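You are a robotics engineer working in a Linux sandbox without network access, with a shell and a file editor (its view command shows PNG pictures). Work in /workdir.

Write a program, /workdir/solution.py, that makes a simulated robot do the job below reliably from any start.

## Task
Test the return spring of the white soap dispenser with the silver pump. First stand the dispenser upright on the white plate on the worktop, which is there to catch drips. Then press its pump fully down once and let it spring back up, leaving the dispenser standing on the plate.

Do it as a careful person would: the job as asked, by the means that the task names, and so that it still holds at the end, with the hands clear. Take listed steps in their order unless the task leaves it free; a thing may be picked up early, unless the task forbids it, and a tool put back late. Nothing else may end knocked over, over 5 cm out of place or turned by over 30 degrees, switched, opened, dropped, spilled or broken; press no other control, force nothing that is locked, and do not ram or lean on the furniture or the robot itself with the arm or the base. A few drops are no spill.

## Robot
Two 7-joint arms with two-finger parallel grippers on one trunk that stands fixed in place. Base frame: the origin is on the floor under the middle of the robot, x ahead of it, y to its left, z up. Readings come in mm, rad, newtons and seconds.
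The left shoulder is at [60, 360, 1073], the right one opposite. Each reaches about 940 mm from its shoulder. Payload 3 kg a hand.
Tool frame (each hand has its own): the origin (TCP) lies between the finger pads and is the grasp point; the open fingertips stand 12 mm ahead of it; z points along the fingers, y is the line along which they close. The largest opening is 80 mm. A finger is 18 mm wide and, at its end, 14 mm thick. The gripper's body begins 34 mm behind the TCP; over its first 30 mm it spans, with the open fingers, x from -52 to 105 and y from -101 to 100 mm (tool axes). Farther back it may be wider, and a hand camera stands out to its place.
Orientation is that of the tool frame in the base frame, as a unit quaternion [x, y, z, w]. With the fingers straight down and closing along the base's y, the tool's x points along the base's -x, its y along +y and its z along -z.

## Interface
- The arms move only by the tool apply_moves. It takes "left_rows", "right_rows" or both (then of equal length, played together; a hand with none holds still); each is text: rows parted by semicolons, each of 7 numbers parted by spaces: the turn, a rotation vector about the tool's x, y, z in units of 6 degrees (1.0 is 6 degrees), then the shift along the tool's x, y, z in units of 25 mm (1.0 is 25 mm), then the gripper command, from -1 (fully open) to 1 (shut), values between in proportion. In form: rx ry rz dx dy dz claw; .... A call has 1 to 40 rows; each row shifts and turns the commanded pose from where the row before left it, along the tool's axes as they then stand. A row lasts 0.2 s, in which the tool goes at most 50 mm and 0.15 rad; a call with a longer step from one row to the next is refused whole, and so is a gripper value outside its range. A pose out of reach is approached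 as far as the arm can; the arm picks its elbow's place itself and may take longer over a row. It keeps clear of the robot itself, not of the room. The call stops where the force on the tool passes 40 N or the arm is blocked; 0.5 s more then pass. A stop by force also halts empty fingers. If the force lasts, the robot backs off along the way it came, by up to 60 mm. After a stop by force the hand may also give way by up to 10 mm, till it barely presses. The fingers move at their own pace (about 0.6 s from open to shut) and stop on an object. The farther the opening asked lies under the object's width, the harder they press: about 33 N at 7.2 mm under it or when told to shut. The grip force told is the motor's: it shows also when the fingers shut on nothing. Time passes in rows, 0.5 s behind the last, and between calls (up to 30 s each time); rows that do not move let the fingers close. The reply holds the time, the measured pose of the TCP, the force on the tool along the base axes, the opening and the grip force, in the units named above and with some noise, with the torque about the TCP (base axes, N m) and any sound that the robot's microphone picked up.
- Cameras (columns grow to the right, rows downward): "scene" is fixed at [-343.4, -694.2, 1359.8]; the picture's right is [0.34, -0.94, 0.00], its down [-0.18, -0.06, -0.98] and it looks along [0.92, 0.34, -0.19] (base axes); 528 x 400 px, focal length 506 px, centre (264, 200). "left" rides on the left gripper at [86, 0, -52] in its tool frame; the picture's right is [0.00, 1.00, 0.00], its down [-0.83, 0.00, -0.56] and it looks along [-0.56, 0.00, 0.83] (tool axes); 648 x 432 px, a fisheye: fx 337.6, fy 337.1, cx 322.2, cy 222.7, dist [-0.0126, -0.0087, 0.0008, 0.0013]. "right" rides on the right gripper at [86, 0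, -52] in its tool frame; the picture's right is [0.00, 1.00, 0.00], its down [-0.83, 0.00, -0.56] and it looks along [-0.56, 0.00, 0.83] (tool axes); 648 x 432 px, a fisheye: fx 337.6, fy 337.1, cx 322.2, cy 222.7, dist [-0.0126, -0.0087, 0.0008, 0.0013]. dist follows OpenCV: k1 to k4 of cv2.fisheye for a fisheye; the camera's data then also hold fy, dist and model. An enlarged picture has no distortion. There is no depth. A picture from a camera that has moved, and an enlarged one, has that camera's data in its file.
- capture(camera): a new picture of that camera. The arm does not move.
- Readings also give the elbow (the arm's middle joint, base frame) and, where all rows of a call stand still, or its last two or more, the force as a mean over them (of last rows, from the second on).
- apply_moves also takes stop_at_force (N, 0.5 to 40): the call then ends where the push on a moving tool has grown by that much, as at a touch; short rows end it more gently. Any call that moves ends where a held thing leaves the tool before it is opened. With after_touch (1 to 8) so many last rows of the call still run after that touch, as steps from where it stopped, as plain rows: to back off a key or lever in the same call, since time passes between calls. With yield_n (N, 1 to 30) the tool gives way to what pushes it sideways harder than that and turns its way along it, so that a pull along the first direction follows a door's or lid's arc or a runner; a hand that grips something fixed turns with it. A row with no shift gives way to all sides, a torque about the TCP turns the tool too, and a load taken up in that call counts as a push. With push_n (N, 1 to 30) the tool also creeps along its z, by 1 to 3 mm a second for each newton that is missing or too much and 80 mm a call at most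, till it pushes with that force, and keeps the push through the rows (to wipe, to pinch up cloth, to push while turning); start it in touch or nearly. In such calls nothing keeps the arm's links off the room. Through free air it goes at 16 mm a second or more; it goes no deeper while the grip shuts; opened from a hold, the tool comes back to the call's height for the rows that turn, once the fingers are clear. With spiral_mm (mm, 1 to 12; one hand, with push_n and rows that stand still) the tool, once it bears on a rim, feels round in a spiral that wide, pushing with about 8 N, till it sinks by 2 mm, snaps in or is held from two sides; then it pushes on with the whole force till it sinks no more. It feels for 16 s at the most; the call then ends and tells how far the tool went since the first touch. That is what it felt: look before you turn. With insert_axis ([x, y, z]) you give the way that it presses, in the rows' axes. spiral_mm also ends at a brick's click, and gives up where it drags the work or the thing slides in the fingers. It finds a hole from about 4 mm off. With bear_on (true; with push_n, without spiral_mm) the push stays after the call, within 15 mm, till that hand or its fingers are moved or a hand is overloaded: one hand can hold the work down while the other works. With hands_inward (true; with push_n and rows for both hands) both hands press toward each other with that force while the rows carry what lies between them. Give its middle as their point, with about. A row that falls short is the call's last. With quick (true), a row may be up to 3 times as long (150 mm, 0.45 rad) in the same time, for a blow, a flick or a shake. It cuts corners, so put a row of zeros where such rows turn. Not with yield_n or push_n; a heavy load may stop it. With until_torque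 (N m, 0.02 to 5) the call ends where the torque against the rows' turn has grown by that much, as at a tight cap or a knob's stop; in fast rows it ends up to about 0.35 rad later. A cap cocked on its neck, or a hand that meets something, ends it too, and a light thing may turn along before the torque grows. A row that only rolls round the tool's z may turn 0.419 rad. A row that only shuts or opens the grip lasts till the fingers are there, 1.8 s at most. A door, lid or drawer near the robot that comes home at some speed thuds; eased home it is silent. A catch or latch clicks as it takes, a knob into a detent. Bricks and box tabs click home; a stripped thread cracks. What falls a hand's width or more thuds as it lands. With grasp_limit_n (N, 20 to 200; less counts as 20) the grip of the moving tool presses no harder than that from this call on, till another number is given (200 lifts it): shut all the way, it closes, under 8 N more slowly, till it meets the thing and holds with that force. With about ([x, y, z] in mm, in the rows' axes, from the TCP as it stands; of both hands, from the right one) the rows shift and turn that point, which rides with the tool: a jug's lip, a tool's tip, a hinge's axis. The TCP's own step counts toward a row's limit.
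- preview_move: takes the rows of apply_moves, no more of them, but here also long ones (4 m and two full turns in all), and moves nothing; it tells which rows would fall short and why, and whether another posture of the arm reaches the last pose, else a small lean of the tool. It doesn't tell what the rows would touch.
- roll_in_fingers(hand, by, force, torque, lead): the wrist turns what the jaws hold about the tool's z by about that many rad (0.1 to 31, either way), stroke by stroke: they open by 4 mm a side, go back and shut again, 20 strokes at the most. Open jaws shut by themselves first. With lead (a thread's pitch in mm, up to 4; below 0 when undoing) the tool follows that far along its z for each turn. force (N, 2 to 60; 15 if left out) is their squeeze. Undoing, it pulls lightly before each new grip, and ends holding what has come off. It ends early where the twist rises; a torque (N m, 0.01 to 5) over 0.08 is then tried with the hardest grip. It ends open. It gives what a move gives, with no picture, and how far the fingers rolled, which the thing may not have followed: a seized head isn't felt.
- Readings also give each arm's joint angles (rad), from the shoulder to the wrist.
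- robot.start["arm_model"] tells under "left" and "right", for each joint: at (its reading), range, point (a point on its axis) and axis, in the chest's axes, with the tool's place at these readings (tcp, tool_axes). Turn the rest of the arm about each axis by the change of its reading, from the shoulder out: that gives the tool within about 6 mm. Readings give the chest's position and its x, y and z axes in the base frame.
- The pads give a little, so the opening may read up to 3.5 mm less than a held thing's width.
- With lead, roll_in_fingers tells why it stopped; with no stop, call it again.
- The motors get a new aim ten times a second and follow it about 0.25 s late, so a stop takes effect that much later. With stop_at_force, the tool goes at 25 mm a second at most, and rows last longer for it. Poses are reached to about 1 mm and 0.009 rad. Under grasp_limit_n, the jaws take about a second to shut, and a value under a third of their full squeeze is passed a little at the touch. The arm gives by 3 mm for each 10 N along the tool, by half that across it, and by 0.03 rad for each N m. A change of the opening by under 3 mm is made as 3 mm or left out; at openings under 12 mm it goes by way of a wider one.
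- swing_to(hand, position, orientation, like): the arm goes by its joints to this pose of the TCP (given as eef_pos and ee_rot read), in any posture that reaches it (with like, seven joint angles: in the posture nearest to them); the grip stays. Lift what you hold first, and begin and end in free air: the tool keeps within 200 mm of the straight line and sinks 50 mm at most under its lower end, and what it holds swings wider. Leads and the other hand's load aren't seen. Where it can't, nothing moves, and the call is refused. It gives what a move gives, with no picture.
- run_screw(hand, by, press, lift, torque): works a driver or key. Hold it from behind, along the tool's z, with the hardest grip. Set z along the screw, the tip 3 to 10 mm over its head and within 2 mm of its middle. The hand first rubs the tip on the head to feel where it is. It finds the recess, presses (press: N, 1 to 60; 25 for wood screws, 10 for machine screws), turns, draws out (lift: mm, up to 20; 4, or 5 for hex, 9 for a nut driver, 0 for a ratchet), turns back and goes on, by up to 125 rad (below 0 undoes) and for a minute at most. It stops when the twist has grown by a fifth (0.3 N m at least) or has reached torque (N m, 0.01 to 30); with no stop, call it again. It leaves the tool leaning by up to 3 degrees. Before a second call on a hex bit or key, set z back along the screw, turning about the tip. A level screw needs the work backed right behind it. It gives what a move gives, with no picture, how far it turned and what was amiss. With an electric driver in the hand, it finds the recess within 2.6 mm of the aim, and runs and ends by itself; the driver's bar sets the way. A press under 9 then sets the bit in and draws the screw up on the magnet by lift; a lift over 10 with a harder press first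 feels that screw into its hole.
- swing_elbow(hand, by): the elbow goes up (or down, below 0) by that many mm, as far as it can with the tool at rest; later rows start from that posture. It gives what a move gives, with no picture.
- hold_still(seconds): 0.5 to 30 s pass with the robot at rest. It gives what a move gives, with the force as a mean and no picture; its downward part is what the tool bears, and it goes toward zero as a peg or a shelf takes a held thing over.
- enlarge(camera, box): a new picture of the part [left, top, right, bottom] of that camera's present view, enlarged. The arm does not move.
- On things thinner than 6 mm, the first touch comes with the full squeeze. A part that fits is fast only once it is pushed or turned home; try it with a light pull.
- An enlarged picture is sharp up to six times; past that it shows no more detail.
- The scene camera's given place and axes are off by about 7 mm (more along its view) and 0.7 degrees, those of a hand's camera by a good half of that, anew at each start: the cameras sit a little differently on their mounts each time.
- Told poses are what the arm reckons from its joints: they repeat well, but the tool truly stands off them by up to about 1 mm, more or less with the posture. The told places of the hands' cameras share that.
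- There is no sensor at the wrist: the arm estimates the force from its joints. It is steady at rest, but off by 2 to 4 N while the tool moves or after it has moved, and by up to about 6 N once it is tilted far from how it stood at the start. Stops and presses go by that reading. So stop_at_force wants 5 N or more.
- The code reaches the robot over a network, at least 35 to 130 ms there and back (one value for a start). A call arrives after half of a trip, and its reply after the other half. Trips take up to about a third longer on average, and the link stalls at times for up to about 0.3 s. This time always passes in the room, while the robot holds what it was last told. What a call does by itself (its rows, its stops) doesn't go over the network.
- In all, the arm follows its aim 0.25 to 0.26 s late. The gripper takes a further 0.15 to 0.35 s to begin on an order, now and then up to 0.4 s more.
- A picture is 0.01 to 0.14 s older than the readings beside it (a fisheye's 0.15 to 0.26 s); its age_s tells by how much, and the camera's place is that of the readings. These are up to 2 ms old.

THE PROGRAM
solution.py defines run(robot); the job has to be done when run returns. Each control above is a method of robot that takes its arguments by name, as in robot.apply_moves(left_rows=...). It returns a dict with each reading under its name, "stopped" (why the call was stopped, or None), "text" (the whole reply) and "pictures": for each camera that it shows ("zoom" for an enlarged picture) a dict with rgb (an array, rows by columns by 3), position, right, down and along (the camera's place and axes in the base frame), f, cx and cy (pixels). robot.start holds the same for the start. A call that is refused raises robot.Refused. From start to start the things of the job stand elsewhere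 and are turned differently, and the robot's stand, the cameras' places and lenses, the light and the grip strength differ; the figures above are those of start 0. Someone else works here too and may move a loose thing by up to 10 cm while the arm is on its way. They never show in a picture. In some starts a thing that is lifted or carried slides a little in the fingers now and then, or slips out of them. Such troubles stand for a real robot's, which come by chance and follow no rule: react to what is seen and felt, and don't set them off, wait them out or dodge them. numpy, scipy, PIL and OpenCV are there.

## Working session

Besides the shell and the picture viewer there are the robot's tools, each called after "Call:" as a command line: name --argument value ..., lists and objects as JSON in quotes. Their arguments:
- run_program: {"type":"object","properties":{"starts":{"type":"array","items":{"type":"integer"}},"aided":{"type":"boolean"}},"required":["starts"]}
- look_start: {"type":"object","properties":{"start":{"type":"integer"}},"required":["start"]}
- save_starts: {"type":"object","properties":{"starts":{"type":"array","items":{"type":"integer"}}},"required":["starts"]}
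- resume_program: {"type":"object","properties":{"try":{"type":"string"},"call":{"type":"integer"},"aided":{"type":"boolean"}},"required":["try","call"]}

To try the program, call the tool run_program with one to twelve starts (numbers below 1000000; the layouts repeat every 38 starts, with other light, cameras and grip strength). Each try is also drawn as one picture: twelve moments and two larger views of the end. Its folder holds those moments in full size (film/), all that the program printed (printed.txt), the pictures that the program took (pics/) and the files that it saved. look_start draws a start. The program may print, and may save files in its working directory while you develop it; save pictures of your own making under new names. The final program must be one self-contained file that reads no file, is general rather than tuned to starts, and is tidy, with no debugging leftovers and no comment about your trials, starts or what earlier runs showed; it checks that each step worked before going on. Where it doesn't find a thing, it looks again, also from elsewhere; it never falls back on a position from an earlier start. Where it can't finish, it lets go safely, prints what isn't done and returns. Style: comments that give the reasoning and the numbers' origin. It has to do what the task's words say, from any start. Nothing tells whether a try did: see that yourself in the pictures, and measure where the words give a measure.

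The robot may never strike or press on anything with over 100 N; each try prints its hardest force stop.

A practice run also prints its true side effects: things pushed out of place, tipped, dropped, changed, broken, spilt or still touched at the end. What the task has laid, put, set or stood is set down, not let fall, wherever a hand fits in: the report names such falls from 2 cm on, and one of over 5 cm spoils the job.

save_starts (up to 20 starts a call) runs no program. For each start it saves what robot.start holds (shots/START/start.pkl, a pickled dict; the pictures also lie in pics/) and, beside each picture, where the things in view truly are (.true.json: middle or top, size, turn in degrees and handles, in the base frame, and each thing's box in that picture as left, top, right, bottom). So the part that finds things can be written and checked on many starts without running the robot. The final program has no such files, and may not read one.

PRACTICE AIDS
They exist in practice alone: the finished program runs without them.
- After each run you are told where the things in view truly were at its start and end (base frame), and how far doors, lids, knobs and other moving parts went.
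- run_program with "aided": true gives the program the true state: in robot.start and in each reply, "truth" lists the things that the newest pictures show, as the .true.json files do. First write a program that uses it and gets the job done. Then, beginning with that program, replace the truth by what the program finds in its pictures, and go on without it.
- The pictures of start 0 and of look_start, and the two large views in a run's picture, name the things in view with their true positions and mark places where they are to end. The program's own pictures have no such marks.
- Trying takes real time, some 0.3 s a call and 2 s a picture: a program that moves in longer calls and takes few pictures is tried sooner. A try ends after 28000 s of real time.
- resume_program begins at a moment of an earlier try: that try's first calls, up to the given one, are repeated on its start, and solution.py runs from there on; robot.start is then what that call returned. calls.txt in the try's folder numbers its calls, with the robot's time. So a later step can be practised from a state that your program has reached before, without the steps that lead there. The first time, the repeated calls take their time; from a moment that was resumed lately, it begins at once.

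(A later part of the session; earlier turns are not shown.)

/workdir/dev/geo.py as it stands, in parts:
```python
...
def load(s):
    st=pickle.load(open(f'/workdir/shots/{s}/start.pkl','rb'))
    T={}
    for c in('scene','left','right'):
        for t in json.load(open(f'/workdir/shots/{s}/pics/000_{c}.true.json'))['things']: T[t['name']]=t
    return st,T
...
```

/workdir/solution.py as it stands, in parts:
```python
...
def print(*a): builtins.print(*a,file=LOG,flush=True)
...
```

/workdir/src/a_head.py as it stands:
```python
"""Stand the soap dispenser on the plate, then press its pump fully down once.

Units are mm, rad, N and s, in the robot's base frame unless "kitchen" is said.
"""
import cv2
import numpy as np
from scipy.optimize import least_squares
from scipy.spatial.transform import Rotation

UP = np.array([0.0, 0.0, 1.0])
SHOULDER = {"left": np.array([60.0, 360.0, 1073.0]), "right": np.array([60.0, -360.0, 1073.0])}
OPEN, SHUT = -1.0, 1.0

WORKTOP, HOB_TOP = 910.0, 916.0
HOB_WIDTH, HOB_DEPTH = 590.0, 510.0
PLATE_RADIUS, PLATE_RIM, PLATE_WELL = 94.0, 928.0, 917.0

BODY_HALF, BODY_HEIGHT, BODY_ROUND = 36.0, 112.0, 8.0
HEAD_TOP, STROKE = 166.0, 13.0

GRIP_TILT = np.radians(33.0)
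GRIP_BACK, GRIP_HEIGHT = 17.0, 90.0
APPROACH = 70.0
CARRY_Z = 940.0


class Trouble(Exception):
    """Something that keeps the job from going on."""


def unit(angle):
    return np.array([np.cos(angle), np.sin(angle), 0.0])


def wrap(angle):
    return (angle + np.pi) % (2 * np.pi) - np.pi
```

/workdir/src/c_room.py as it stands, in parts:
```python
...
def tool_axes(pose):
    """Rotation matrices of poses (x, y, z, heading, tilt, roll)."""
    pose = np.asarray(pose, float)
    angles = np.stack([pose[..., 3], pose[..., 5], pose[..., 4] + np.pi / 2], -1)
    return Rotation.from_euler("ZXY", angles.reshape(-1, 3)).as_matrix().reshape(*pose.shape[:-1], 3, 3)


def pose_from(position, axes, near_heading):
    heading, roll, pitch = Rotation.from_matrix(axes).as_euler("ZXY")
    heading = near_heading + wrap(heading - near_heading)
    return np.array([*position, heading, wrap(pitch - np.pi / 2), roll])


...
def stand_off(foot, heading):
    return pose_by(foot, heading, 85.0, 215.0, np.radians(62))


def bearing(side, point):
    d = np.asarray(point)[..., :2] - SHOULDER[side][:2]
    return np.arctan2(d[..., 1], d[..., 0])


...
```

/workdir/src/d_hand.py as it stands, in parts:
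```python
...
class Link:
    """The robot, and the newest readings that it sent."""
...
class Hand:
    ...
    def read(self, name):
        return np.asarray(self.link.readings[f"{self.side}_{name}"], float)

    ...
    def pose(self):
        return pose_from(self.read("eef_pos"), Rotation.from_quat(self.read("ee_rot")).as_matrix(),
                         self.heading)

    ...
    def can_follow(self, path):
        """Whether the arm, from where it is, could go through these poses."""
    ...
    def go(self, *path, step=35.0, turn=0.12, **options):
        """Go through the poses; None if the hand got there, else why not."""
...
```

```bash
cd /workdir; for s in 13 22; do echo == $s; cut -c1-230 runs/007_start$s/log.txt; done; ls runs/007_start13
```

```text
== 13
1 survey 3.3 l [442.1, 359.7, 1249.6] F [-1.1, 1.3, 2.1] gap 80.0 0.0 el [-28, 415, 1383] | D [612.0, -488.0, 974.0] -118.0 0 P [634.0, 456.0, 919.0] pump -0.0  
2 survey 6.0 r [451.7, -537.7, 1250.1] F [1.0, -0.2, 0.2] gap 80.0 0.1 el [8, -366, 1395] | D [612.0, -488.0, 974.0] -118.0 0 P [634.0, 456.0, 919.0] pump -0.0  
7 park 8.3 l [326.1, 407.4, 1270.7] F [-0.1, 0.7, 1.6] gap 80.0 0.0 el [-126, 421, 1334] | D [612.0, -488.0, 974.0] -118.0 0 P [634.0, 456.0, 919.0] pump -0.0  
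PLAN right [ 612. -488.  910.] 62 -> [656. -20. 916.] 15 cost 0.53
9 to_standoff 12.2 r [572.5, -563.1, 1125.4] F [1.2, -0.8, 0.3] gap 80.0 0.1 el [124, -402, 1391] | D [612.0, -488.0, 974.0] -118.0 0 P [634.0, 456.0, 919.0] pump -0.0  
12 to_pre 14.3 r [576.5, -555.1, 1038.0] F [1.7, -1.7, 1.7] gap 80.0 0.0 el [187, -413, 1369] | D [671.0, -482.0, 974.0] -117.0 0 P [634.0, 456.0, 919.0] pump -0.0  
MOVED
14 pre 16.4 r [572.0, -563.3, 1125.1] F [0.9, -0.9, -1.1] gap 80.0 0.0 el [123, -402, 1391] | D [671.0, -482.0, 974.0] -117.0 0 P [634.0, 456.0, 919.0] pump -0.0  
PLAN right [ 671. -482.  910.] 63 -> [ 656. -130.  916.] 90 cost 0.51
16 to_standoff 18.1 r [632.7, -557.0, 1124.5] F [0.7, -1.7, 0.9] gap 80.0 0.1 el [185, -396, 1373] | D [671.0, -482.0, 974.0] -117.0 0 P [634.0, 456.0, 919.0] pump -0.0  
19 to_pre 20.2 r [636.8, -550.6, 1038.7] F [1.4, -1.5, 0.0] gap 80.0 0.1 el [230, -415, 1347] | D [671.0, -482.0, 974.0] -117.0 0 P [634.0, 456.0, 919.0] pump -0.0  
21 in 24.2 r [662.4, -496.8, 1000.4] F [-0.2, -3.2, 0.8] gap 80.0 0.1 el [245, -401, 1339] | D [671.0, -482.0, 974.0] -117.0 0 P [634.0, 456.0, 919.0] pump -0.0  
23 shut 26.5 r [662.7, -497.0, 999.8] F [-0.8, -0.6, -0.3] gap 72.0 40.2 el [246, -401, 1338] | D [671.0, -481.0, 974.0] -117.0 0 P [634.0, 456.0, 919.0] pump -0.0  
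24 shut 27.6 r [662.7, -497.0, 999.8] F [0.5, 0.6, 0.5] gap 72.0 40.0 el [246, -401, 1338] | D [671.0, -481.0, 974.0] -117.0 0 P [634.0, 456.0, 919.0] pump -0.0  
26 lift 29.4 r [663.5, -496.8, 1030.6] F [0.3, -0.2, -4.6] gap 72.0 40.0 el [232, -400, 1348] | D [672.0, -482.0, 1005.0] -117.0 1 P [634.0, 456.0, 919.0] pump -0.0  
27 lift 30.5 r [663.6, -496.8, 1030.5] F [0.3, -0.3, -4.6] gap 72.0 40.1 el [232, -400, 1348] | D [672.0, -482.0, 1005.0] -117.0 1 P [634.0, 456.0, 919.0] pump -0.0  
29 carry 32.7 r [660.5, -380.9, 1029.9] F [0.6, -2.5, -4.6] gap 72.0 40.1 el [216, -376, 1359] | D [666.0, -364.0, 1004.0] -108.0 1 P [634.0, 456.0, 919.0] pump -0.0  
31 carry 35.0 r [658.2, -264.1, 1030.3] F [2.4, -2.6, -6.2] gap 72.0 39.7 el [215, -352, 1360] | D [661.0, -247.0, 1005.0] -99.0 1 P [634.0, 456.0, 919.0] pump -0.0  
33 carry 37.2 r [655.4, -146.6, 1029.8] F [0.6, -2.6, -4.0] gap 72.0 40.2 el [227, -320, 1351] | D [656.0, -129.0, 1004.0] -90.0 1 P [634.0, 456.0, 919.0] pump -0.0  
35 lower 40.1 r [656.0, -146.7, 1005.8] F [1.9, -2.5, -2.5] gap 72.0 39.7 el [238, -317, 1344] | D [656.0, -129.0, 980.0] -90.0 0 P [634.0, 456.0, 919.0] pump -0.0 stopped in row 11 (right hand): the force on the tool changed by a
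36 lower 41.2 r [656.0, -146.4, 1005.8] F [1.4, -2.4, -2.8] gap 72.0 39.6 el [238, -317, 1344] | D [656.0, -129.0, 980.0] -90.0 0 P [634.0, 456.0, 919.0] pump -0.0  
38 open 43.4 r [655.1, -146.7, 1005.9] F [0.7, -1.0, 0.0] gap 80.0 0.1 el [236, -317, 1345] | D [656.0, -130.0, 980.0] -90.0 0 P [634.0, 456.0, 919.0] pump -0.0  
40 out 45.9 r [655.0, -205.6, 1043.7] F [1.6, -1.9, -0.1] gap 80.0 0.1 el [222, -338, 1356] | D [656.0, -130.0, 980.0] -90.0 0 P [634.0, 456.0, 919.0] pump -0.0  
42 out 47.9 r [656.6, -215.4, 1131.7] F [1.0, -1.7, 0.1] gap 80.0 0.2 el [181, -336, 1375] | D [656.0, -130.0, 980.0] -90.0 0 P [634.0, 456.0, 919.0] pump -0.0  
45 park 52.6 r [325.9, -407.2, 1269.6] F [1.9, 0.7, 0.3] gap 80.0 0.0 el [-127, -351, 1341] | D [656.0, -130.0, 980.0] -90.0 0 P [634.0, 456.0, 919.0] pump -0.0  
PLAN left [ 656. -130.  916.] -90 -> [634. 456. 917.] 45 cost 0.25
47 to_standoff 57.0 l [655.9, -45.0, 1130.9] F [-0.1, 0.9, -0.3] gap 80.0 0.0 el [221, 249, 1335] | D [656.0, -130.0, 980.0] -90.0 0 P [634.0, 456.0, 919.0] pump -0.0  
50 to_pre 59.2 l [656.4, -53.9, 1044.6] F [-1.7, 0.5, 0.7] gap 80.0 0.1 el [244, 263, 1324] | D [656.0, -130.0, 980.0] -90.0 0 P [634.0, 456.0, 919.0] pump -0.0  
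52 in 63.2 l [656.3, -113.6, 1006.1] F [-0.8, 0.8, 0.8] gap 80.0 0.1 el [264, 234, 1294] | D [656.0, -130.0, 980.0] -90.0 0 P [634.0, 456.0, 919.0] pump -0.0  
54 shut 65.5 l [656.4, -113.4, 1006.2] F [-0.2, -0.7, 0.8] gap 72.0 40.4 el [264, 234, 1294] | D [656.0, -129.0, 980.0] -90.0 0 P [634.0, 456.0, 919.0] pump -0.0  
55 shut 66.5 l [656.3, -113.4, 1006.2] F [-1.7, 2.2, 0.9] gap 72.0 39.9 el [264, 234, 1294] | D [656.0, -129.0, 980.0] -90.0 0 P [634.0, 456.0, 919.0] pump -0.0  
57 lift 68.2 l [655.9, -113.6, 1029.5] F [0.0, -0.3, -3.8] gap 72.0 39.6 el [257, 237, 1303] | D [656.0, -129.0, 1003.0] -89.0 0 P [634.0, 456.0, 919.0] pump -0.0  
58 lift 69.2 l [655.9, -113.5, 1029.6] F [0.1, -0.6, -3.8] gap 72.0 40.0 el [257, 237, 1303] | D [656.0, -129.0, 1003.0] -89.0 0 P [634.0, 456.0, 919.0] pump -0.0  
60 carry 71.9 l [646.9, 26.6, 1029.9] F [-1.7, 0.6, -6.2] gap 72.0 39.9 el [194, 280, 1360] | D [656.0, 13.0, 1004.0] -56.0 0 P [634.0, 456.0, 919.0] pump -0.0  
62 carry 74.7 l [639.3, 165.4, 1029.5] F [-1.1, 1.8, -6.6] gap 72.0 39.9 el [171, 305, 1375] | D [654.0, 159.0, 1003.0] -22.0 0 P [634.0, 456.0, 919.0] pump -0.0  
64 carry 77.5 l [630.6, 305.1, 1031.4] F [-0.6, 2.8, -6.9] gap 72.0 39.7 el [140, 186, 1337] | D [646.0, 309.0, 1006.0] 12.0 0 P [634.0, 456.0, 919.0] pump -0.0  
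66 carry 80.1 l [622.0, 443.6, 1029.8] F [-1.3, 2.1, -5.1] gap 72.0 40.1 el [207, 172, 1296] | D [633.0, 455.0, 1004.0] 45.0 0 P [634.0, 456.0, 919.0] pump -0.0  
68 lower 82.9 l [622.1, 443.4, 1006.6] F [-0.3, 2.9, -4.8] gap 72.0 40.4 el [214, 159, 1279] | D [633.0, 455.0, 981.0] 45.0 0 P [634.0, 456.0, 919.0] pump -0.0 stopped in row 10 (left hand): the force on the tool changed by as muc
69 lower 84.0 l [622.1, 443.5, 1006.7] F [-0.2, 2.7, -5.4] gap 72.0 39.6 el [214, 160, 1280] | D [633.0, 455.0, 981.0] 45.0 0 P [634.0, 456.0, 919.0] pump -0.0  
71 open 86.4 l [622.1, 443.5, 1006.7] F [-0.5, 3.0, -1.2] gap 80.0 0.1 el [214, 160, 1280] | D [633.0, 455.0, 981.0] 45.0 0 P [634.0, 456.0, 919.0] pump -0.0  
73 out 89.1 l [580.4, 401.7, 1044.2] F [-0.1, 2.3, -1.2] gap 80.0 0.0 el [161, 161, 1311] | D [633.0, 455.0, 981.0] 45.0 0 P [634.0, 456.0, 919.0] pump -0.0  
75 out 90.4 l [577.3, 399.9, 1078.4] F [0.1, 2.4, -0.5] gap 80.0 0.1 el [168, 220, 1347] | D [633.0, 455.0, 981.0] 45.0 0 P [634.0, 456.0, 919.0] pump -0.0  
FAILED fell short
== 22
1 survey 3.7 l [445.6, 361.6, 1249.2] F [1.3, -1.9, -1.2] gap 80.0 0.1 el [-26, 408, 1384] | D [725.0, -491.0, 974.0] 7.0 0 P [669.0, 447.0, 919.0] pump -0.0  
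2 survey 6.1 r [458.2, -537.8, 1250.5] F [0.1, 1.4, 1.5] gap 80.0 0.0 el [19, -357, 1397] | D [725.0, -491.0, 974.0] 7.0 0 P [669.0, 447.0, 919.0] pump -0.0  
7 park 8.6 l [325.9, 406.6, 1269.7] F [0.1, 1.0, -1.1] gap 80.0 0.0 el [-128, 413, 1335] | D [725.0, -491.0, 974.0] 7.0 0 P [669.0, 447.0, 919.0] pump -0.0  
PLAN right [ 725. -491.  910.] 7 -> [660. -19. 916.] -0 cost 0.20
9 to_standoff 11.1 r [641.0, -501.9, 1125.3] F [0.3, -1.1, 0.4] gap 80.0 0.1 el [112, -378, 1395] | D [725.0, -491.0, 974.0] 7.0 0 P [669.0, 447.0, 919.0] pump -0.0  
12 to_pre 13.4 r [649.5, -499.4, 1038.5] F [1.0, -1.3, 1.0] gap 80.0 0.1 el [159, -376, 1384] | D [725.0, -491.0, 974.0] 7.0 0 P [669.0, 447.0, 919.0] pump -0.0  
14 in 17.5 r [708.5, -493.9, 1000.3] F [0.5, -1.2, -0.5] gap 80.0 0.0 el [224, -373, 1355] | D [725.0, -491.0, 974.0] 7.0 0 P [669.0, 447.0, 919.0] pump -0.0  
16 shut 19.8 r [708.5, -493.4, 1000.3] F [-0.4, -1.1, 2.6] gap 72.0 24.9 el [224, -373, 1355] | D [725.0, -491.0, 974.0] 7.0 0 P [669.0, 447.0, 919.0] pump -0.0  
17 shut 20.8 r [708.3, -493.4, 1000.3] F [-0.9, -1.0, 1.4] gap 72.0 24.8 el [224, -373, 1355] | D [725.0, -491.0, 974.0] 7.0 0 P [669.0, 447.0, 919.0] pump -0.0  
19 lift 22.8 r [708.3, -493.8, 1029.5] F [1.0, -0.2, -5.9] gap 72.0 25.2 el [210, -372, 1363] | D [724.0, -492.0, 1003.0] 7.0 0 P [669.0, 447.0, 919.0] pump -0.0  
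20 lift 23.8 r [708.3, -493.8, 1029.5] F [1.1, -0.2, -6.1] gap 72.0 25.1 el [210, -372, 1363] | D [724.0, -492.0, 1003.0] 7.0 0 P [669.0, 447.0, 919.0] pump -0.0  
22 carry 26.1 r [692.7, -373.7, 1030.9] F [1.0, -2.6, -3.3] gap 72.0 24.7 el [197, -343, 1369] | D [709.0, -372.0, 1004.0] 5.0 0 P [669.0, 447.0, 919.0] pump -0.0  
24 carry 28.4 r [675.1, -255.8, 1029.7] F [0.6, -1.7, -5.2] gap 72.0 25.4 el [179, -259, 1360] | D [692.0, -255.0, 1003.0] 4.0 0 P [669.0, 447.0, 919.0] pump -0.0  
26 carry 30.8 r [659.9, -137.5, 1029.1] F [0.6, 0.3, -2.1] gap 72.0 24.7 el [152, -158, 1313] | D [676.0, -137.0, 1003.0] 2.0 0 P [669.0, 447.0, 919.0] pump -0.0  
28 carry 33.1 r [643.0, -18.7, 1030.9] F [0.3, -2.3, -4.8] gap 72.0 25.0 el [155, -123, 1276] | D [660.0, -19.0, 1005.0] 0.0 0 P [669.0, 447.0, 919.0] pump -0.0  
30 lower 35.9 r [643.8, -18.7, 1006.6] F [0.0, 0.3, -2.4] gap 72.0 24.9 el [151, -110, 1262] | D [660.0, -19.0, 980.0] 0.0 0 P [669.0, 447.0, 919.0] pump -0.0 stopped in row 11 (right hand): the force on the tool changed by as muc
31 lower 37.0 r [643.9, -18.8, 1006.7] F [0.0, 0.1, -2.9] gap 72.0 25.1 el [152, -110, 1262] | D [660.0, -19.0, 980.0] 0.0 0 P [669.0, 447.0, 919.0] pump -0.0  
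33 open 39.4 r [643.9, -18.8, 1006.7] F [0.3, -0.1, 0.6] gap 80.0 0.0 el [152, -110, 1262] | D [660.0, -19.0, 980.0] 0.0 0 P [669.0, 447.0, 919.0] pump -0.0  
35 out 42.0 r [585.3, -19.0, 1044.6] F [0.7, 0.5, -2.4] gap 80.0 0.1 el [101, -126, 1298] | D [660.0, -19.0, 980.0] 0.0 0 P [669.0, 447.0, 919.0] pump -0.0  
37 out 43.3 r [581.0, -18.6, 1073.5] F [0.3, -0.3, 0.8] gap 80.0 0.0 el [145, -166, 1322] | D [660.0, -19.0, 980.0] 0.0 0 P [669.0, 447.0, 919.0] pump -0.0  
FAILED fell short
calls.txt
film
film.png
log.pkl
log.txt
pics
printed.txt
solution.py
```

```bash
cd /workdir; tail -3 runs/007_start22/calls.txt | cut -c1-900; tail -12 runs/007_start1/calls.txt | cut -c1-300; cat runs/007_start22/printed.txt | tail -5; cat dev/kin.py; for s in 5 9 18 21; do echo == $s; grep -c . runs/007_start$s/log.txt; grep -E "PLAN|MOVED|STOP|PRESS|^no" runs/007_start$s/log.txt | cut -c1-200; grep " press " runs/007_start$s/log.txt | awk '{print $7,$11,$NF}' | tr '\n' ';'; echo; done
```

```text
35 42.0 s apply_moves
36 42.1 s capture
37 43.3 s apply_moves
33 38.4 s capture
34 40.8 s apply_moves
35 40.9 s capture
36 42.2 s apply_moves
37 42.3 s capture
38 43.5 s hold_still
39 43.6 s capture
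40 45.6 s apply_moves
41 47.0 s apply_moves
42 47.2 s capture
43 48.0 s apply_moves
44 48.2 s capture
                                                                                 ~~~~^^^^^^^^^^^^^^^^^^
  File "solution.py", line 442, in must
    if x: print('FAILED',x); raise Trouble(x)
                             ^^^^^^^^^^^^^^^^
<run_path>.Trouble: fell short
import numpy as np
from scipy.spatial.transform import Rotation as Rot
def frame(az,tilt):
    az,tilt=np.broadcast_arrays(az,tilt)
    z=np.stack([np.cos(az)*np.cos(tilt),np.sin(az)*np.cos(tilt),-np.sin(tilt)],-1)
    y=np.stack([-np.sin(az),np.cos(az),0*az],-1)
    return np.stack([np.cross(y,z),y,z],-1)
class Kin:
    def __init__(s,m,chest):
        s.at=np.array(m['at']);s.lo,s.hi=np.array(m['range']).T
        s.pt=np.array(m['point'])+chest; s.ax=np.array(m['axis']); s.ax/=np.linalg.norm(s.ax,axis=1,keepdims=True)
        s.tcp=np.array(m['tcp'])+chest; s.R0=Rot.from_matrix(np.array(m['tool_axes']).T).as_matrix()
        s.K=np.array([np.cross(np.eye(3),a) for a in s.ax]); s.K2=s.K@s.K
    def fk(s,q):
        q=np.atleast_2d(q);N=len(q);R=np.tile(np.eye(3),(N,1,1));t=np.zeros((N,3));P=[];A=[]
        for i in range(7):
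            A.append(R@s.ax[i]);P.append(R@s.pt[i]+t)
            d=(q[:,i]-s.at[i])[:,None,None]
            R=R@(np.eye(3)+np.sin(d)*s.K[i]+(1-np.cos(d))*s.K2[i]); t=P[-1]-R@s.pt[i]
        return R@s.tcp+t,R@s.R0,np.stack(P,1),np.stack(A,1)
    def jac(s,q):
        p,R,P,A=s.fk(q)
        return p,R,np.concatenate([np.cross(A,p[:,None]-P)/300,A],2).transpose(0,2,1)
    def ik(s,q,pt,Rt,n=40):
        q=np.atleast_2d(q).copy()
        for it in range(n):
            p,R,J=s.jac(q)
            e=np.concatenate([(pt-p)/300,Rot.from_matrix(Rt@R.transpose(0,2,1)).as_rotvec()],1)
            dq=(J.transpose(0,2,1)@np.linalg.solve(J@J.transpose(0,2,1)+1e-3*np.eye(6),e[...,None]))[...,0]
            dq*=np.minimum(1,.5/np.abs(dq).max(1,keepdims=True).clip(1e-9))
            q=np.clip(q+dq,s.lo,s.hi)
        return q,np.linalg.norm(e,axis=1)*300
== 5
55
PLAN left [834. -65. 910.] 10 -> [166. 701. 917.] 120 cost 1.60
MOVED
PLAN left [826.  26. 910.] 9 -> [166. 701. 917.] 135 cost 0.45
PRESS 0.362636149824253 [ 166.    701.   1095.      1.83    1.31    0.  ]
1103.1] 1.3] -0.0;1101.6] 1.7] -0.0;1099.4] 2.7] -0.0;1097.4] 2.7] -0.0;1096.3] 4.5] 1.0;1095.1] 6.0] 2.2;1094.0] 7.2] 3.3;1092.4] 8.7] 4.7;1091.4] 9.6] 5.8;1089.8] 11.2] 7.3;1089.2] 12.2] 8.0;1087.9] 13.5] 9.1;1086.5] 15.6] 10.6;1085.4] 17.0] 11.8;1084.2] 18.8] 12.9;1084.1] 21.8] 13.0;1084.0] 26.4] 13.0;
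== 9
55
PLAN left [886.  46. 910.] -10 -> [313. 614. 917.] 105 cost 0.48
MOVED
PLAN left [908. 131. 910.] -10 -> [313. 614. 917.] 105 cost 0.42
PRESS 0.010080607838359923 [3.130e+02 6.140e+02 1.095e+03 7.900e-01 1.570e+00 0.000e+00]
1103.3] 0.6] -0.0;1101.1] 1.1] -0.0;1099.1] 0.4] -0.0;1097.2] 0.5] -0.0;1095.1] -0.1] -0.0;1094.3] 2.1] 1.0;1092.7] 4.7] 2.3;1091.5] 5.9] 3.4;1090.7] 7.0] 4.4;1089.2] 10.2] 5.9;1087.6] 12.0] 7.3;1086.2] 13.1] 8.7;1085.3] 14.7] 9.8;1083.9] 17.1] 11.1;1082.4] 19.0] 12.5;1081.9] 21.2] 13.0;1081.7] 26.9] 13.0;1081.7] 31.6] 13.0;
== 18
65
PLAN right [ 617. -761.  910.] -116 -> [756. -67. 916.] -45 cost 0.31
PLAN left [756. -67. 916.] -45 -> [726. 325. 917.] 15 cost 0.12
PRESS 0.31309677792821017 [7.260e+02 3.250e+02 1.095e+03 2.600e-01 1.310e+00 0.000e+00]
1102.4] 1.0] -0.0;1100.5] 1.4] -0.0;1098.6] 1.8] -0.0;1096.5] 2.1] -0.0;1095.4] 3.8] 1.2;1094.0] 5.5] 2.4;1092.8] 5.9] 3.5;1091.6] 8.4] 4.9;1090.2] 8.8] 6.1;1089.2] 10.3] 7.2;1087.5] 11.3] 8.8;1086.2] 12.4] 9.9;1085.2] 13.8] 11.0;1084.2] 15.5] 12.1;1083.0] 17.1] 13.0;1083.0] 21.1] 13.0;1082.9] 24.9] 13.0;
== 21
51
PLAN right [ 664. -665.  910.] 73 -> [586. 316. 917.] 75 cost 2.63
PRESS 0.273841880392689 [ 587.    317.   1095.     -0.      1.57    0.  ]
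1102.9] -0.1] -0.0;1101.0] 1.3] -0.0;1098.7] 0.4] -0.0;1096.7] 0.7] -0.0;1094.8] -0.5] -0.0;1093.8] 2.6] 1.0;1092.5] 4.8] 2.3;1091.6] 6.9] 3.2;1090.0] 8.1] 4.5;1089.1] 8.9] 5.4;1088.0] 9.1] 6.5;1086.9] 11.3] 7.8;1085.5] 12.9] 9.1;1084.4] 16.1] 10.2;1083.2] 17.3] 11.2;1081.8] 20.2] 12.6;1081.4] 23.6] 13.0;1081.4] 26.2] 13.0;
```

```bash
cd /workdir; cat > dev/exp1.py <<'EOF'


def run(robot):
    link=Link(robot)
    best=None
    for s in SHOULDER:
        h=Hand(link,s)
        if h.pose[2]<1100: break
    print(h.side,h.pose.round(2),h.read('joint angles'))
    if 'arm_model' in robot.start: print([np.round(r,2).tolist() for r in robot.start['arm_model'][h.side]['range']])
    p=h.pose
    if p[2]<1035:  # carrying
        goal=np.array([522.3,353.5,1030,np.radians(30),GRIP_TILT,0]); h.claw=SHUT; kw=dict(step=22,turn=.08)
    else:
        foot=p[:3]+APPROACH*tool_axes(p)[:,2]+GRIP_BACK*unit(p[3])-GRIP_HEIGHT*UP
        goal=stand_off(foot,p[3]); kw={}
    for i in range(4):
        print('preview',h.can_follow([goal]),h.why[:300])
        why=h.go(goal,**kw); print(why,link.readings['text'][:420].replace('\n',' | ')); print(h.pose.round(2),h.read('joint angles'),h.read('elbow'))
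        if not why: break
EOF
cat src/a_head.py src/b_eyes.py src/c_room.py src/d_hand.py src/e_plan.py dev/exp1.py > solution.py
python -c "
import sys; sys.path.insert(0,'dev')
from geo import *
st,T=load(0); print(np.round(st['arm_model']['left']['range'],2).tolist()); print(np.round(st['arm_model']['right']['range'],2).tolist()); print(st.keys()); print(st['text'][:1500])"
```

```text
[[-2.86, 2.86], [-1.73, 1.73], [-2.86, 2.86], [0.1, 3.04], [-2.86, 2.86], [-0.58, 3.12], [-3.65, 2.08]]
[[-2.86, 2.86], [-1.73, 1.73], [-2.86, 2.86], [0.1, 3.04], [-2.86, 2.86], [-0.58, 3.12], [-3.65, 2.08]]
dict_keys(['stopped', 'text', 'time', 'left_eef_pos', 'left_ee_rot', 'left_contact_force', 'left_wrist_torque', 'left_finger_gap', 'left_finger_force', 'left_joint angles', 'left_elbow', 'right_eef_pos', 'right_ee_rot', 'right_contact_force', 'right_wrist_torque', 'right_finger_gap', 'right_finger_force', 'right_joint angles', 'right_elbow', 'chest position', 'chest axes', 'pictures', 'arm_model'])
time: 0.0
left_eef_pos: [484.5, -23.7, 1274.9]
left_ee_rot: [0.0, 1.0, -0.001, 0.001]
left_contact_force: [0.0, 0.0, 0.0]
left_wrist_torque: [0.0, 0.0, 0.0]
left_finger_gap: 79.9
left_finger_force: 0.1
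left_joint angles: [0.688, 0.068, 0.049, 1.459, -0.003, 1.613, 0.737]
left_elbow: [138.1, 291.0, 1382.9]
right_eef_pos: [309.1, -421.5, 1307.8]
right_ee_rot: [0.0, 1.0, 0.002, 0.0]
right_contact_force: [0.0, 0.0, 0.0]
right_wrist_torque: [0.0, 0.0, 0.0]
right_finger_gap: 79.9
right_finger_force: 0.1
right_joint angles: [-0.026, -0.864, -0.108, 2.182, -0.08, 1.819, -0.117]
right_elbow: [-127.1, -364.1, 1341.0]
chest position: [0.1, 0.0, 1073.0]
chest axes: [[1.0, -0.0002, 0.0], [0.0002, 1.0, 0.0], [0.0, 0.0, 1.0]]
```

Call:
resume_program --try "007_start22" --call 36

```text
start 22: the program ran to its end; ended at 46 s after 8 calls; force stops 0; side effects: none; picture: runs/008_start22/film.png
truly, at the start (base frame, mm): soap dispenser middle [725.0, -491.0, 974.0], turned 7.0 degrees; side plate middle [669.0, 447.0, 919.0], turned -164.0 degrees; soap pump middle [726.0, -503.0, 1067.0], slid to -0.0 (shut 0.0, open 13.0); front left ring key middle [560.0, 2.0, 916.0], slid to -0.0 (shut 0.0, open 2.0); front right ring key middle [560.0, -48.0, 916.0], slid to -0.0 (shut 0.0, open 2.0); back left ring key middle [560.0, -98.0, 916.0], slid to -0.0 (shut 0.0, open 2.0); back right ring key middle [560.0, -148.0, 916.0], slid to -0.0 (shut 0.0, open 2.0); spice cupboard door middle [713.0, -580.0, 1703.0], turned to 0.0 degrees (shut 0.0, open 88.0); turner middle [912.0, -488.0, 1073.0], turned -175.0 degrees; hob minus key middle [560.0, -228.0, 916.0], slid to -0.0 (shut 0.0, open 2.0); slotted spoon middle [910.0, -510.0, 1071.0], turned -161.0 degrees; wooden spoon middle [903.0, -499.0, 1076.0], turned -93.0 degrees; hob power key middle [560.0, -328.0, 916.0], slid to -0.0 (shut 0.0, open 2.0)
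truly, at the end (base frame, mm): soap dispenser middle [660.0, -19.0, 980.0], turned 0.0 degrees; side plate middle [669.0, 447.0, 919.0], turned -164.0 degrees; soap pump middle [660.0, -31.0, 1073.0], slid to -0.0 (shut 0.0, open 13.0); front left ring key middle [560.0, 2.0, 916.0], slid to -0.0 (shut 0.0, open 2.0); front right ring key middle [560.0, -48.0, 916.0], slid to -0.0 (shut 0.0, open 2.0); back left ring key middle [560.0, -98.0, 916.0], slid to -0.0 (shut 0.0, open 2.0); back right ring key middle [560.0, -148.0, 916.0], slid to -0.0 (shut 0.0, open 2.0); hob minus key middle [560.0, -228.0, 916.0], slid to -0.0 (shut 0.0, open 2.0); hob plus key middle [560.0, -268.0, 916.0], slid to -0.0 (shut 0.0, open 2.0); oven function dial middle [442.0, 69.0, 783.0], turned to 0.0 degrees (shut 0.0, open 180.0); hob power key middle [560.0, -328.0, 916.0], slid to -0.0 (shut 0.0, open 2.0)
truly, parts that move: soap pump slides from 0 (shut) to 13 (open) mm: -0 at the start, -0 to -0 on the way, -0 at the end; front left ring key slides from 0 (shut) to 2 (open) mm: -0 at the start, -0 to -0 on the way, -0 at the end; front right ring key slides from 0 (shut) to 2 (open) mm: -0 at the start, -0 to -0 on the way, -0 at the end; back left ring key slides from 0 (shut) to 2 (open) mm: -0 at the start, -0 to -0 on the way, -0 at the end; back right ring key slides from 0 (shut) to 2 (open) mm: -0 at the start, -0 to -0 on the way, -0 at the end; spice cupboard door turns from 0 (shut) to 88 (open) degrees: 0 at the start, 0 to 0 on the way, 0 at the end; hob minus key slides from 0 (shut) to 2 (open) mm: -0 at the start, -0 to -0 on the way, -0 at the end; hob power key slides from 0 (shut) to 2 (open) mm: -0 at the start, -0 to -0 on the way, -0 at the end
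.0734e+03 -0.0000e+00  7.4000e-01 -0.0000e+00] [ 1.443  0.506 -0.803  1.634  2.73  -0.571 -2.037] [ 145.  -165.9 1322. ]
preview False right hand would fall short: row 1, 2, 3 (row 1: joint 5, 6 at its end (1 is at the shoulder); short by 18.0 mm and 0.105 rad; another posture of the arm reaches the last pose)
fell short time: 44.2 | left_eef_pos: [326.0, 406.6, 1270.0] | left_ee_rot: [-0.087, 0.996, 0.0, -0.001] | left_contact_force: [1.3, -0.3, -0.2] | left_wrist_torque: [0.02, 0.05, -0.05] | left_finger_gap: 80.0 | left_finger_force: 0.1 | left_joint angles: [0.192, -0.888, -0.197, 2.286, -0.154, 1.735, 0.216] | left_elbow: [-127.8, 412.9, 1335.0] | right_eef_pos: [581.0, -19.1, 1075.4] | right_ee_rot: [0.002, 0.917, 0.001, 0.398] | right_contact_force
[ 5.8100e+02 -1.9100e+01  1.0754e+03 -0.0000e+00  7.5000e-01  0.0000e+00] [ 1.477  0.525 -0.876  1.618  2.85  -0.571 -2.14 ] [ 142.1 -163.1 1320. ]
preview False right hand would fall short: row 1, 2, 3 (row 1: joint 5, 6 at its end (1 is at the shoulder); short by 18.0 mm and 0.105 rad; another posture of the arm reaches the last pose)
fell short time: 45.1 | left_eef_pos: [325.9, 406.6, 1270.0] | left_ee_rot: [-0.087, 0.996, 0.0, -0.001] | left_contact_force: [1.2, -0.3, -0.2] | left_wrist_torque: [0.02, 0.04, -0.05] | left_finger_gap: 80.0 | left_finger_force: 0.0 | left_joint angles: [0.192, -0.888, -0.197, 2.286, -0.154, 1.735, 0.216] | left_elbow: [-127.8, 412.9, 1335.0] | right_eef_pos: [580.8, -19.4, 1076.6] | right_ee_rot: [0.001, 0.917, 0.001, 0.398] | right_contact_force
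[ 5.8080e+02 -1.9400e+01  1.0766e+03 -0.0000e+00  7.5000e-01  0.0000e+00] [ 1.475  0.522 -0.876  1.616  2.847 -0.572 -2.14 ] [ 142.9 -162.8 1320.2]
preview False right hand would fall short: row 1, 2, 3 (row 1: joint 5, 6 at its end (1 is at the shoulder); short by 18.0 mm and 0.105 rad; another posture of the arm reaches the last pose)
fell short time: 46.0 | left_eef_pos: [326.0, 406.4, 1270.0] | left_ee_rot: [-0.087, 0.996, 0.0, -0.001] | left_contact_force: [1.1, -0.7, -0.7] | left_wrist_torque: [0.09, -0.01, -0.08] | left_finger_gap: 80.0 | left_finger_force: 0.1 | left_joint angles: [0.192, -0.888, -0.197, 2.286, -0.154, 1.735, 0.216] | left_elbow: [-127.8, 412.9, 1335.0] | right_eef_pos: [580.6, -20.7, 1076.6] | right_ee_rot: [-0.002, 0.919, 0.005, 0.395] | right_contact_for
[ 5.8060e+02 -2.0700e+01  1.0766e+03  1.0000e-02  7.6000e-01  1.0000e-02] [ 1.464  0.51  -0.864  1.621  2.85  -0.569 -2.154] [ 143.8 -167.  1323. ]
```

Call:
resume_program --try "007_start1" --call 35

```text
start 1: the program ran to its end; ended at 45 s after 8 calls; force stops 0; side effects: soap is still touched; picture: runs/009_start1/film.png
truly, at the start (base frame, mm): soap dispenser middle [665.0, -604.0, 974.0], turned -9.0 degrees; side plate middle [537.0, 362.0, 919.0], turned 171.0 degrees; soap pump middle [663.0, -616.0, 1067.0], slid to -0.0 (shut 0.0, open 13.0); front left ring key middle [560.0, 2.0, 916.0], slid to -0.0 (shut 0.0, open 2.0); front right ring key middle [560.0, -48.0, 916.0], slid to -0.0 (shut 0.0, open 2.0); back left ring key middle [560.0, -98.0, 916.0], slid to -0.0 (shut 0.0, open 2.0); back right ring key middle [560.0, -148.0, 916.0], slid to -0.0 (shut 0.0, open 2.0); hob minus key middle [560.0, -228.0, 916.0], slid to -0.0 (shut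 0.0, open 2.0); hob power key middle [560.0, -328.0, 916.0], slid to -0.0 (shut 0.0, open 2.0)
truly, at the end (base frame, mm): soap dispenser middle [568.0, 270.0, 1002.0], turned 27.0 degrees; side plate middle [537.0, 362.0, 919.0], turned 171.0 degrees; soap pump middle [573.0, 258.0, 1095.0], slid to -0.0 (shut 0.0, open 13.0); kettle drawer middle [657.0, 351.0, 793.0], slid to 0.0 (shut 0.0, open 404.0); front left ring key middle [560.0, 2.0, 916.0], slid to -0.0 (shut 0.0, open 2.0); front right ring key middle [560.0, -48.0, 916.0], slid to -0.0 (shut 0.0, open 2.0); oven function dial middle [442.0, 69.0, 783.0], turned to 0.0 degrees (shut 0.0, open 180.0); glass kettle middle [904.0, 401.0, 1032.0], turned -98.0 degrees; back left ring key middle [560.0, -98.0, 916.0], slid to -0.0 (shut 0.0, open 2.0); kettle lid middle [900.0, 370.0, 1138.0], turned to -0.0 degrees (shut 0.0, open 80.0); kettle base middle [900.0, 372.0, 918.0], turned -98.0 degrees; back right ring key middle [560.0, -148.0, 916.0], slid to -0.0 (shut 0.0, open 2.0); kettle cord middle [987.0, 266.0, 944.0]
truly, parts that move: soap pump slides from 0 (shut) to 13 (open) mm: -0 at the start, -0 to -0 on the way, -0 at the end; front left ring key slides from 0 (shut) to 2 (open) mm: -0 at the start, -0 to -0 on the way, -0 at the end; front right ring key slides from 0 (shut) to 2 (open) mm: -0 at the start, -0 to -0 on the way, -0 at the end; back left ring key slides from 0 (shut) to 2 (open) mm: -0 at the start, -0 to -0 on the way, -0 at the end; back right ring key slides from 0 (shut) to 2 (open) mm: -0 at the start, -0 to -0 on the way, -0 at the end; hob minus key slides from 0 (shut) to 2 (open) mm: -0 at the start, -0 to -0 on the way, -0 at the end; hob power key slides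 from 0 (shut) to 2 (open) mm: -0 at the start, -0 to -0 on the way, -0 at the end; hob plus key slides from 0 (shut) to 2 (open) mm: -0 at the start, -0 to -0 on the way, -0 at the end
[1
[5.5990e+02 2.5030e+02 1.0294e+03 4.5000e-01 5.7000e-01 0.0000e+00] [ 1.293  1.    -0.541  0.84   2.873 -0.565 -2.248] [ 184.   -78.9 1183.8]
preview False right hand would fall short: row 1, 2, 3 (row 1: joint 5, 6 at its end (1 is at the shoulder); short by 32.0 mm and 0.017 rad; another posture of the arm reaches the last pose)
fell short time: 43.3 | left_eef_pos: [325.9, 407.0, 1269.9] | left_ee_rot: [-0.09, 0.996, 0.0, 0.0] | left_contact_force: [-0.3, 1.2, -1.7] | left_wrist_torque: [-0.01, -0.04, 0.14] | left_finger_gap: 80.0 | left_finger_force: 0.1 | left_joint angles: [0.222, -0.895, -0.213, 2.286, -0.168, 1.737, 0.239] | left_elbow: [-127.0, 419.8, 1333.8] | right_eef_pos: [557.5, 254.6, 1029.0] | right_ee_rot: [-0.201, 0.854, 0.111, 0.467] | right_contact_force: 
[5.575e+02 2.546e+02 1.029e+03 4.600e-01 5.700e-01 0.000e+00] [ 1.297  1.005 -0.539  0.836  2.864 -0.56  -2.241] [ 183.   -77.9 1182. ]
preview False right hand would fall short: row 1, 2, 3 (row 1: joint 5, 6 at its end (1 is at the shoulder); short by 30.0 mm and 0.017 rad; another posture of the arm reaches the last pose)
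fell short time: 44.3 | left_eef_pos: [325.9, 406.9, 1269.9] | left_ee_rot: [-0.09, 0.996, 0.0, 0.0] | left_contact_force: [-0.2, 0.9, -1.5] | left_wrist_torque: [-0.08, -0.06, 0.12] | left_finger_gap: 80.0 | left_finger_force: 0.0 | left_joint angles: [0.222, -0.895, -0.213, 2.286, -0.168, 1.737, 0.239] | left_elbow: [-127.0, 419.8, 1333.8] | right_eef_pos: [555.1, 258.6, 1029.6] | right_ee_rot: [-0.201, 0.854, 0.111, 0.467] | right_contact_force: 
[5.5510e+02 2.5860e+02 1.0296e+03 4.6000e-01 5.7000e-01 0.0000e+00] [ 1.29   1.025 -0.531  0.794  2.862 -0.583 -2.239] [ 184.9  -77.  1176. ]
preview False right hand would fall short: row 1, 2, 3 (row 1: joint 5, 6 at its end (1 is at the shoulder); short by 29.0 mm and 0.017 rad; another posture of the arm reaches the last pose)
fell short time: 45.3 | left_eef_pos: [326.0, 406.9, 1269.9] | left_ee_rot: [-0.09, 0.996, 0.0, 0.0] | left_contact_force: [-0.1, 0.8, -1.5] | left_wrist_torque: [-0.01, -0.05, 0.11] | left_finger_gap: 80.0 | left_finger_force: 0.0 | left_joint angles: [0.222, -0.895, -0.213, 2.286, -0.168, 1.737, 0.239] | left_elbow: [-127.0, 419.8, 1333.8] | right_eef_pos: [553.3, 261.7, 1028.6] | right_ee_rot: [-0.202, 0.852, 0.117, 0.468] | right_contact_force: 
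[5.5330e+02 2.6170e+02 1.0286e+03 4.7000e-01 5.6000e-01 1.0000e-02] [ 1.3    1.019 -0.534  0.812  2.859 -0.562 -2.229] [ 182.   -76.  1178.2]
```

```bash
cd /workdir; cat > /tmp/j.py <<'EOF'
import pickle,sys,numpy as np
sys.path.insert(0,'dev')
exec(open('src/a_head.py').read()+open('src/b_eyes.py').read()+open('src/c_room.py').read())
for s in sys.argv[1:]:
    L=pickle.load(open(f'runs/{s}/log.pkl','rb')); print('==',s); last=None
    for e in L:
        if 'zoom' in e['pictures'] or e['tag'] in('ingrip','shut','opened','hover','pressed','released','final','start'): continue
        side=[k for k in e['pictures']][0]; r=e['read']
        p=pose_from(np.array(r[side+'_eef_pos']),Rotation.from_quat(r[side+'_ee_rot']).as_matrix(),0)
        print(e['tag'][:8].ljust(8),side[0],p[:3].round().astype(int),'rel',int(np.degrees(wrap(p[3]-bearing(side,p)))),np.round(r[side+'_joint angles'],2))
EOF
python /tmp/j.py 007_start1 007_start13 007_start22 007_start5 007_start21
```

```text
== 007_start1
survey_p l [ 445  360 1249] rel 0 [ 0.34 -0.56 -0.24  2.14 -0.13  1.55  0.13]
survey_d r [ 458 -538 1250] rel 0 [-0.26 -0.38 -0.13  2.01 -0.05  1.51  0.04]
standoff r [ 581 -591 1125] rel 14 [-0.16 -0.18 -0.27  2.29  0.16  0.56 -0.39]
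pre      r [ 591 -592 1038] rel 14 [ 0.25  0.   -0.6   2.28  2.21  0.2  -2.33]
lifted   r [ 649 -601 1030] rel 13 [ 0.33  0.21 -0.68  2.12  2.15  0.26 -2.16]
carry    r [ 636 -505 1030] rel 8 [ 0.47  0.08 -0.66  2.2   2.44  0.17 -2.46]
carry    r [ 622 -409 1030] rel 3 [ 0.57  0.01 -0.62  2.23  2.84  0.09 -2.85]
carry    r [ 622 -286 1030] rel -3 [ 1.69  0.3  -1.5   2.25  2.74  0.12 -2.43]
carry    r [ 623 -162 1030] rel -10 [ 1.78  0.56 -1.36  2.17  2.51  0.12 -1.89]
carry    r [ 624  -38 1031] rel -16 [ 1.66  0.61 -1.08  1.92  2.47 -0.04 -1.79]
carry    r [ 623   85 1029] rel -19 [ 1.39  0.67 -0.65  1.59  2.28 -0.25 -1.68]
carry    r [ 573  219 1030] rel -24 [ 1.21  0.85 -0.26  1.1   2.33 -0.53 -1.87]
carry    r [ 559  251 1030] rel -24 [ 1.29  1.   -0.52  0.83  2.84 -0.57 -2.22]
lost     r [ 560  251 1030] rel -24 [ 1.29  1.   -0.52  0.83  2.84 -0.57 -2.22]
lost_bac r [ 507  225 1068] rel -26 [ 1.49  0.74 -0.56  1.26  2.59 -0.5  -1.98]
lost_up  r [ 507  224 1078] rel -26 [ 1.45  0.76 -0.6   1.15  2.84 -0.57 -2.25]
== 007_start13
survey_p l [ 442  360 1250] rel 0 [ 0.36 -0.56 -0.26  2.14 -0.14  1.55  0.14]
survey_d r [ 452 -538 1250] rel 0 [-0.18 -0.4  -0.19  2.02 -0.07  1.52  0.07]
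standoff r [ 572 -563 1125] rel 83 [ 0.12 -0.02 -0.64  1.99  0.5   1.23 -1.79]
pre      r [ 576 -555 1038] rel 82 [-0.01  0.2  -0.67  2.08  1.12  1.42 -2.27]
standoff r [ 633 -557 1124] rel 81 [ 0.1   0.17 -0.61  1.78  0.61  1.3  -1.8 ]
pre      r [ 637 -551 1039] rel 81 [-0.05  0.35 -0.59  1.89  1.18  1.45 -2.22]
lifted   r [ 664 -497 1030] rel 75 [ 0.01  0.34 -0.53  1.92  1.23  1.35 -2.18]
carry    r [ 660 -381 1030] rel 74 [ 0.12  0.26 -0.43  2.01  1.2   1.27 -2.18]
carry    r [ 658 -264 1030] rel 71 [ 0.22  0.25 -0.32  2.02  1.2   1.22 -2.16]
carry    r [ 655 -147 1030] rel 70 [ 0.36  0.3  -0.27  1.94  1.22  1.2  -2.13]
down     r [ 656 -146 1006] rel 70 [ 0.35  0.34 -0.26  1.94  1.24  1.19 -2.16]
out      r [ 655 -206 1044] rel 75 [ 0.29  0.28 -0.3   1.94  1.15  1.29 -2.14]
after    r [ 657 -215 1132] rel 76 [ 0.41  0.14 -0.33  1.8   0.57  1.22 -1.68]
standoff l [ 656  -45 1131] rel -55 [ 0.71  0.39 -0.25  1.48  0.59  1.1  -1.31]
pre      l [ 656  -54 1045] rel -55 [ 0.51  0.44 -0.06  1.72  1.27  0.93 -1.92]
lifted   l [ 656 -114 1030] rel -51 [ 0.56  0.54 -0.01  1.61  1.27  0.84 -1.86]
carry    l [ 647   27 1030] rel -26 [ 0.56  0.24 -0.05  2.03  1.75  0.4  -2.02]
carry    l [ 639  165 1030] rel -3 [ 0.64  0.14 -0.26  2.09  2.69  0.08 -2.66]
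carry    l [ 631  305 1031] rel 17 [ 1.58  0.54 -1.41  2.15  2.83 -0.01 -2.18]
carry    l [ 622  444 1030] rel 36 [ 1.24  0.7  -1.22  2.04  2.46 -0.31 -1.44]
down     l [ 622  444 1007] rel 36 [ 1.22  0.77 -1.19  2.05  2.47 -0.28 -1.4 ]
out      l [ 580  402 1044] rel 40 [ 1.47  0.65 -1.32  2.15  2.44 -0.39 -1.38]
== 007_start22
survey_p l [ 446  362 1249] rel 0 [ 0.32 -0.55 -0.23  2.13 -0.12  1.54  0.12]
survey_d r [ 458 -538 1250] rel 0 [-0.29 -0.38 -0.11  2.   -0.04  1.52  0.04]
standoff r [ 641 -502 1125] rel 20 [-0.1  -0.09 -0.16  2.18  0.28  0.6  -0.58]
pre      r [ 650 -499 1038] rel 20 [ 0.01  0.06 -0.21  2.24  1.98  0.31 -2.17]
lifted   r [ 708 -494 1030] rel 18 [ 0.02  0.22 -0.19  2.05  1.96  0.28 -2.1 ]
carry    r [ 693 -374 1031] rel 6 [ 0.24  0.18 -0.2   2.04  2.49  0.09 -2.48]
carry    r [ 675 -256 1030] rel -5 [ 1.15  0.31 -0.95  2.02  2.87  0.04 -2.58]
carry    r [ 660 -138 1029] rel -18 [ 1.48  0.6  -1.09  1.88  2.76 -0.11 -2.09]
carry    r [ 643  -19 1031] rel -30 [ 1.44  0.71 -0.85  1.64  2.48 -0.36 -1.67]
down     r [ 644  -19 1007] rel -30 [ 1.46  0.77 -0.87  1.66  2.48 -0.31 -1.61]
out      r [ 585  -19 1045] rel -32 [ 1.7   0.65 -1.01  1.83  2.43 -0.36 -1.56]
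== 007_start5
survey_p l [ 202  613 1250] rel 0 [-0.49 -0.9  -0.33  2.32 -0.26  1.69  0.33]
survey_d r [ 697  -94 1250] rel 0 [ 0.39  0.61  0.    0.73 -0.    1.81  0.  ]
standoff l [ 750  -79 1124] rel 42 [ 0.33  0.82  0.6   0.92 -0.84  1.23  1.06]
pre      l [ 759  -78 1038] rel 42 [ 0.4   0.72  0.35  1.36 -1.44  0.83  1.7 ]
standoff l [ 743   13 1125] rel 35 [ 0.04  0.57  0.67  1.37 -0.78  1.04  1.03]
pre      l [ 751   13 1038] rel 35 [ 0.22  0.53  0.36  1.65 -1.56  0.66  1.79]
lifted   l [ 810   24 1030] rel 33 [ 0.21  0.69  0.35  1.44 -1.51  0.65  1.67]
carry    l [ 799  157 1030] rel 42 [ 0.11  0.53  0.3   1.65 -1.48  0.77  1.84]
carry    l [ 715  243 1030] rel 52 [ 0.09  0.28  0.26  1.98 -1.41  0.9   2.04]
carry    l [ 630  329 1031] rel 62 [ 1.47  0.23 -1.26  2.25 -1.1   0.84  2.07]
carry    l [ 546  415 1030] rel 68 [ 1.92  0.48 -1.83  2.48 -0.79  0.76  1.99]
carry    l [ 461  501 1030] rel 71 [ 1.87  0.78 -1.91  2.68 -0.42  0.7   1.78]
carry    l [ 367  564 1029] rel 71 [ 1.88  0.87 -2.06  2.83 -0.38  0.75  1.77]
carry    l [ 272  626 1030] rel 69 [ 1.74  0.9  -2.17  2.92 -0.41  0.78  1.76]
carry    l [ 178  689 1031] rel 64 [ 1.44  0.88 -2.23  2.94 -0.51  0.7   1.78]
down     l [ 178  689 1006] rel 64 [ 1.38  0.84 -2.16  2.95 -0.53  0.65  1.86]
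out      l [ 220  647 1044] rel 73 [ 1.62  0.91 -2.21  2.89 -0.39  0.91  1.78]
after    l [ 226  640 1132] rel 75 [ 1.69  0.93 -2.59  2.67 -0.04  1.18  1.3 ]
prepress l [ 171  682 1153] rel 34 [ 1.53  0.91 -2.79  2.65  0.18  1.13  0.43]
== 007_start21
survey_p l [ 439  324 1249] rel 0 [ 0.66 -0.61 -0.4   2.14 -0.22  1.57  0.23]
survey_d r [ 461 -580 1250] rel 0 [-0.1  -0.33 -0.33  1.94 -0.11  1.52  0.09]
standoff r [ 639 -747 1127] rel 106 [-0.46  0.68 -0.46  1.01  0.7   1.76 -2.09]
pre      r [ 642 -738 1038] rel 105 [-0.67  0.86 -0.27  1.01  1.02  1.89 -2.16]
lifted   r [ 659 -681 1030] rel 100 [-0.54  0.73 -0.3   1.25  1.04  1.77 -2.2 ]
carry    r [ 645 -579 1030] rel 93 [-0.36  0.48 -0.32  1.66  1.03  1.59 -2.26]
carry    r [ 633 -477 1030] rel 84 [-0.23  0.28 -0.26  1.94  1.05  1.4  -2.24]
carry    r [ 631 -352 1030] rel 72 [-0.1   0.15 -0.15  2.13  1.15  1.2  -2.19]
carry    r [ 631 -227 1030] rel 60 [ 0.04  0.11 -0.02  2.19  1.29  0.99 -2.13]
carry    r [ 630 -102 1030] rel 49 [ 0.18  0.16  0.11  2.14  1.4   0.79 -2.06]
carry    r [ 630   23 1030] rel 40 [ 0.32  0.29  0.22  1.97  1.46  0.58 -1.98]
carry    r [ 605  161 1031] rel 31 [ 0.54  0.46  0.25  1.75  1.42  0.38 -1.82]
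carry    r [ 581  300 1030] rel 23 [ 0.78  0.72  0.2   1.39  1.16  0.26 -1.47]
down     r [ 582  299 1007] rel 23 [ 0.76  0.76  0.24  1.38  1.19  0.24 -1.53]
out      r [ 566  242 1045] rel 25 [ 0.65  0.54  0.3   1.63  1.3   0.25 -1.65]
after    r [ 564  234 1132] rel 25 [ 0.95  0.5  -0.16  1.37  0.39  0.88 -0.68]
prepress l [ 567  317 1153] rel 5 [ 0.68 -0.19 -0.55  2.04 -0.11  1.27  0.17]
```

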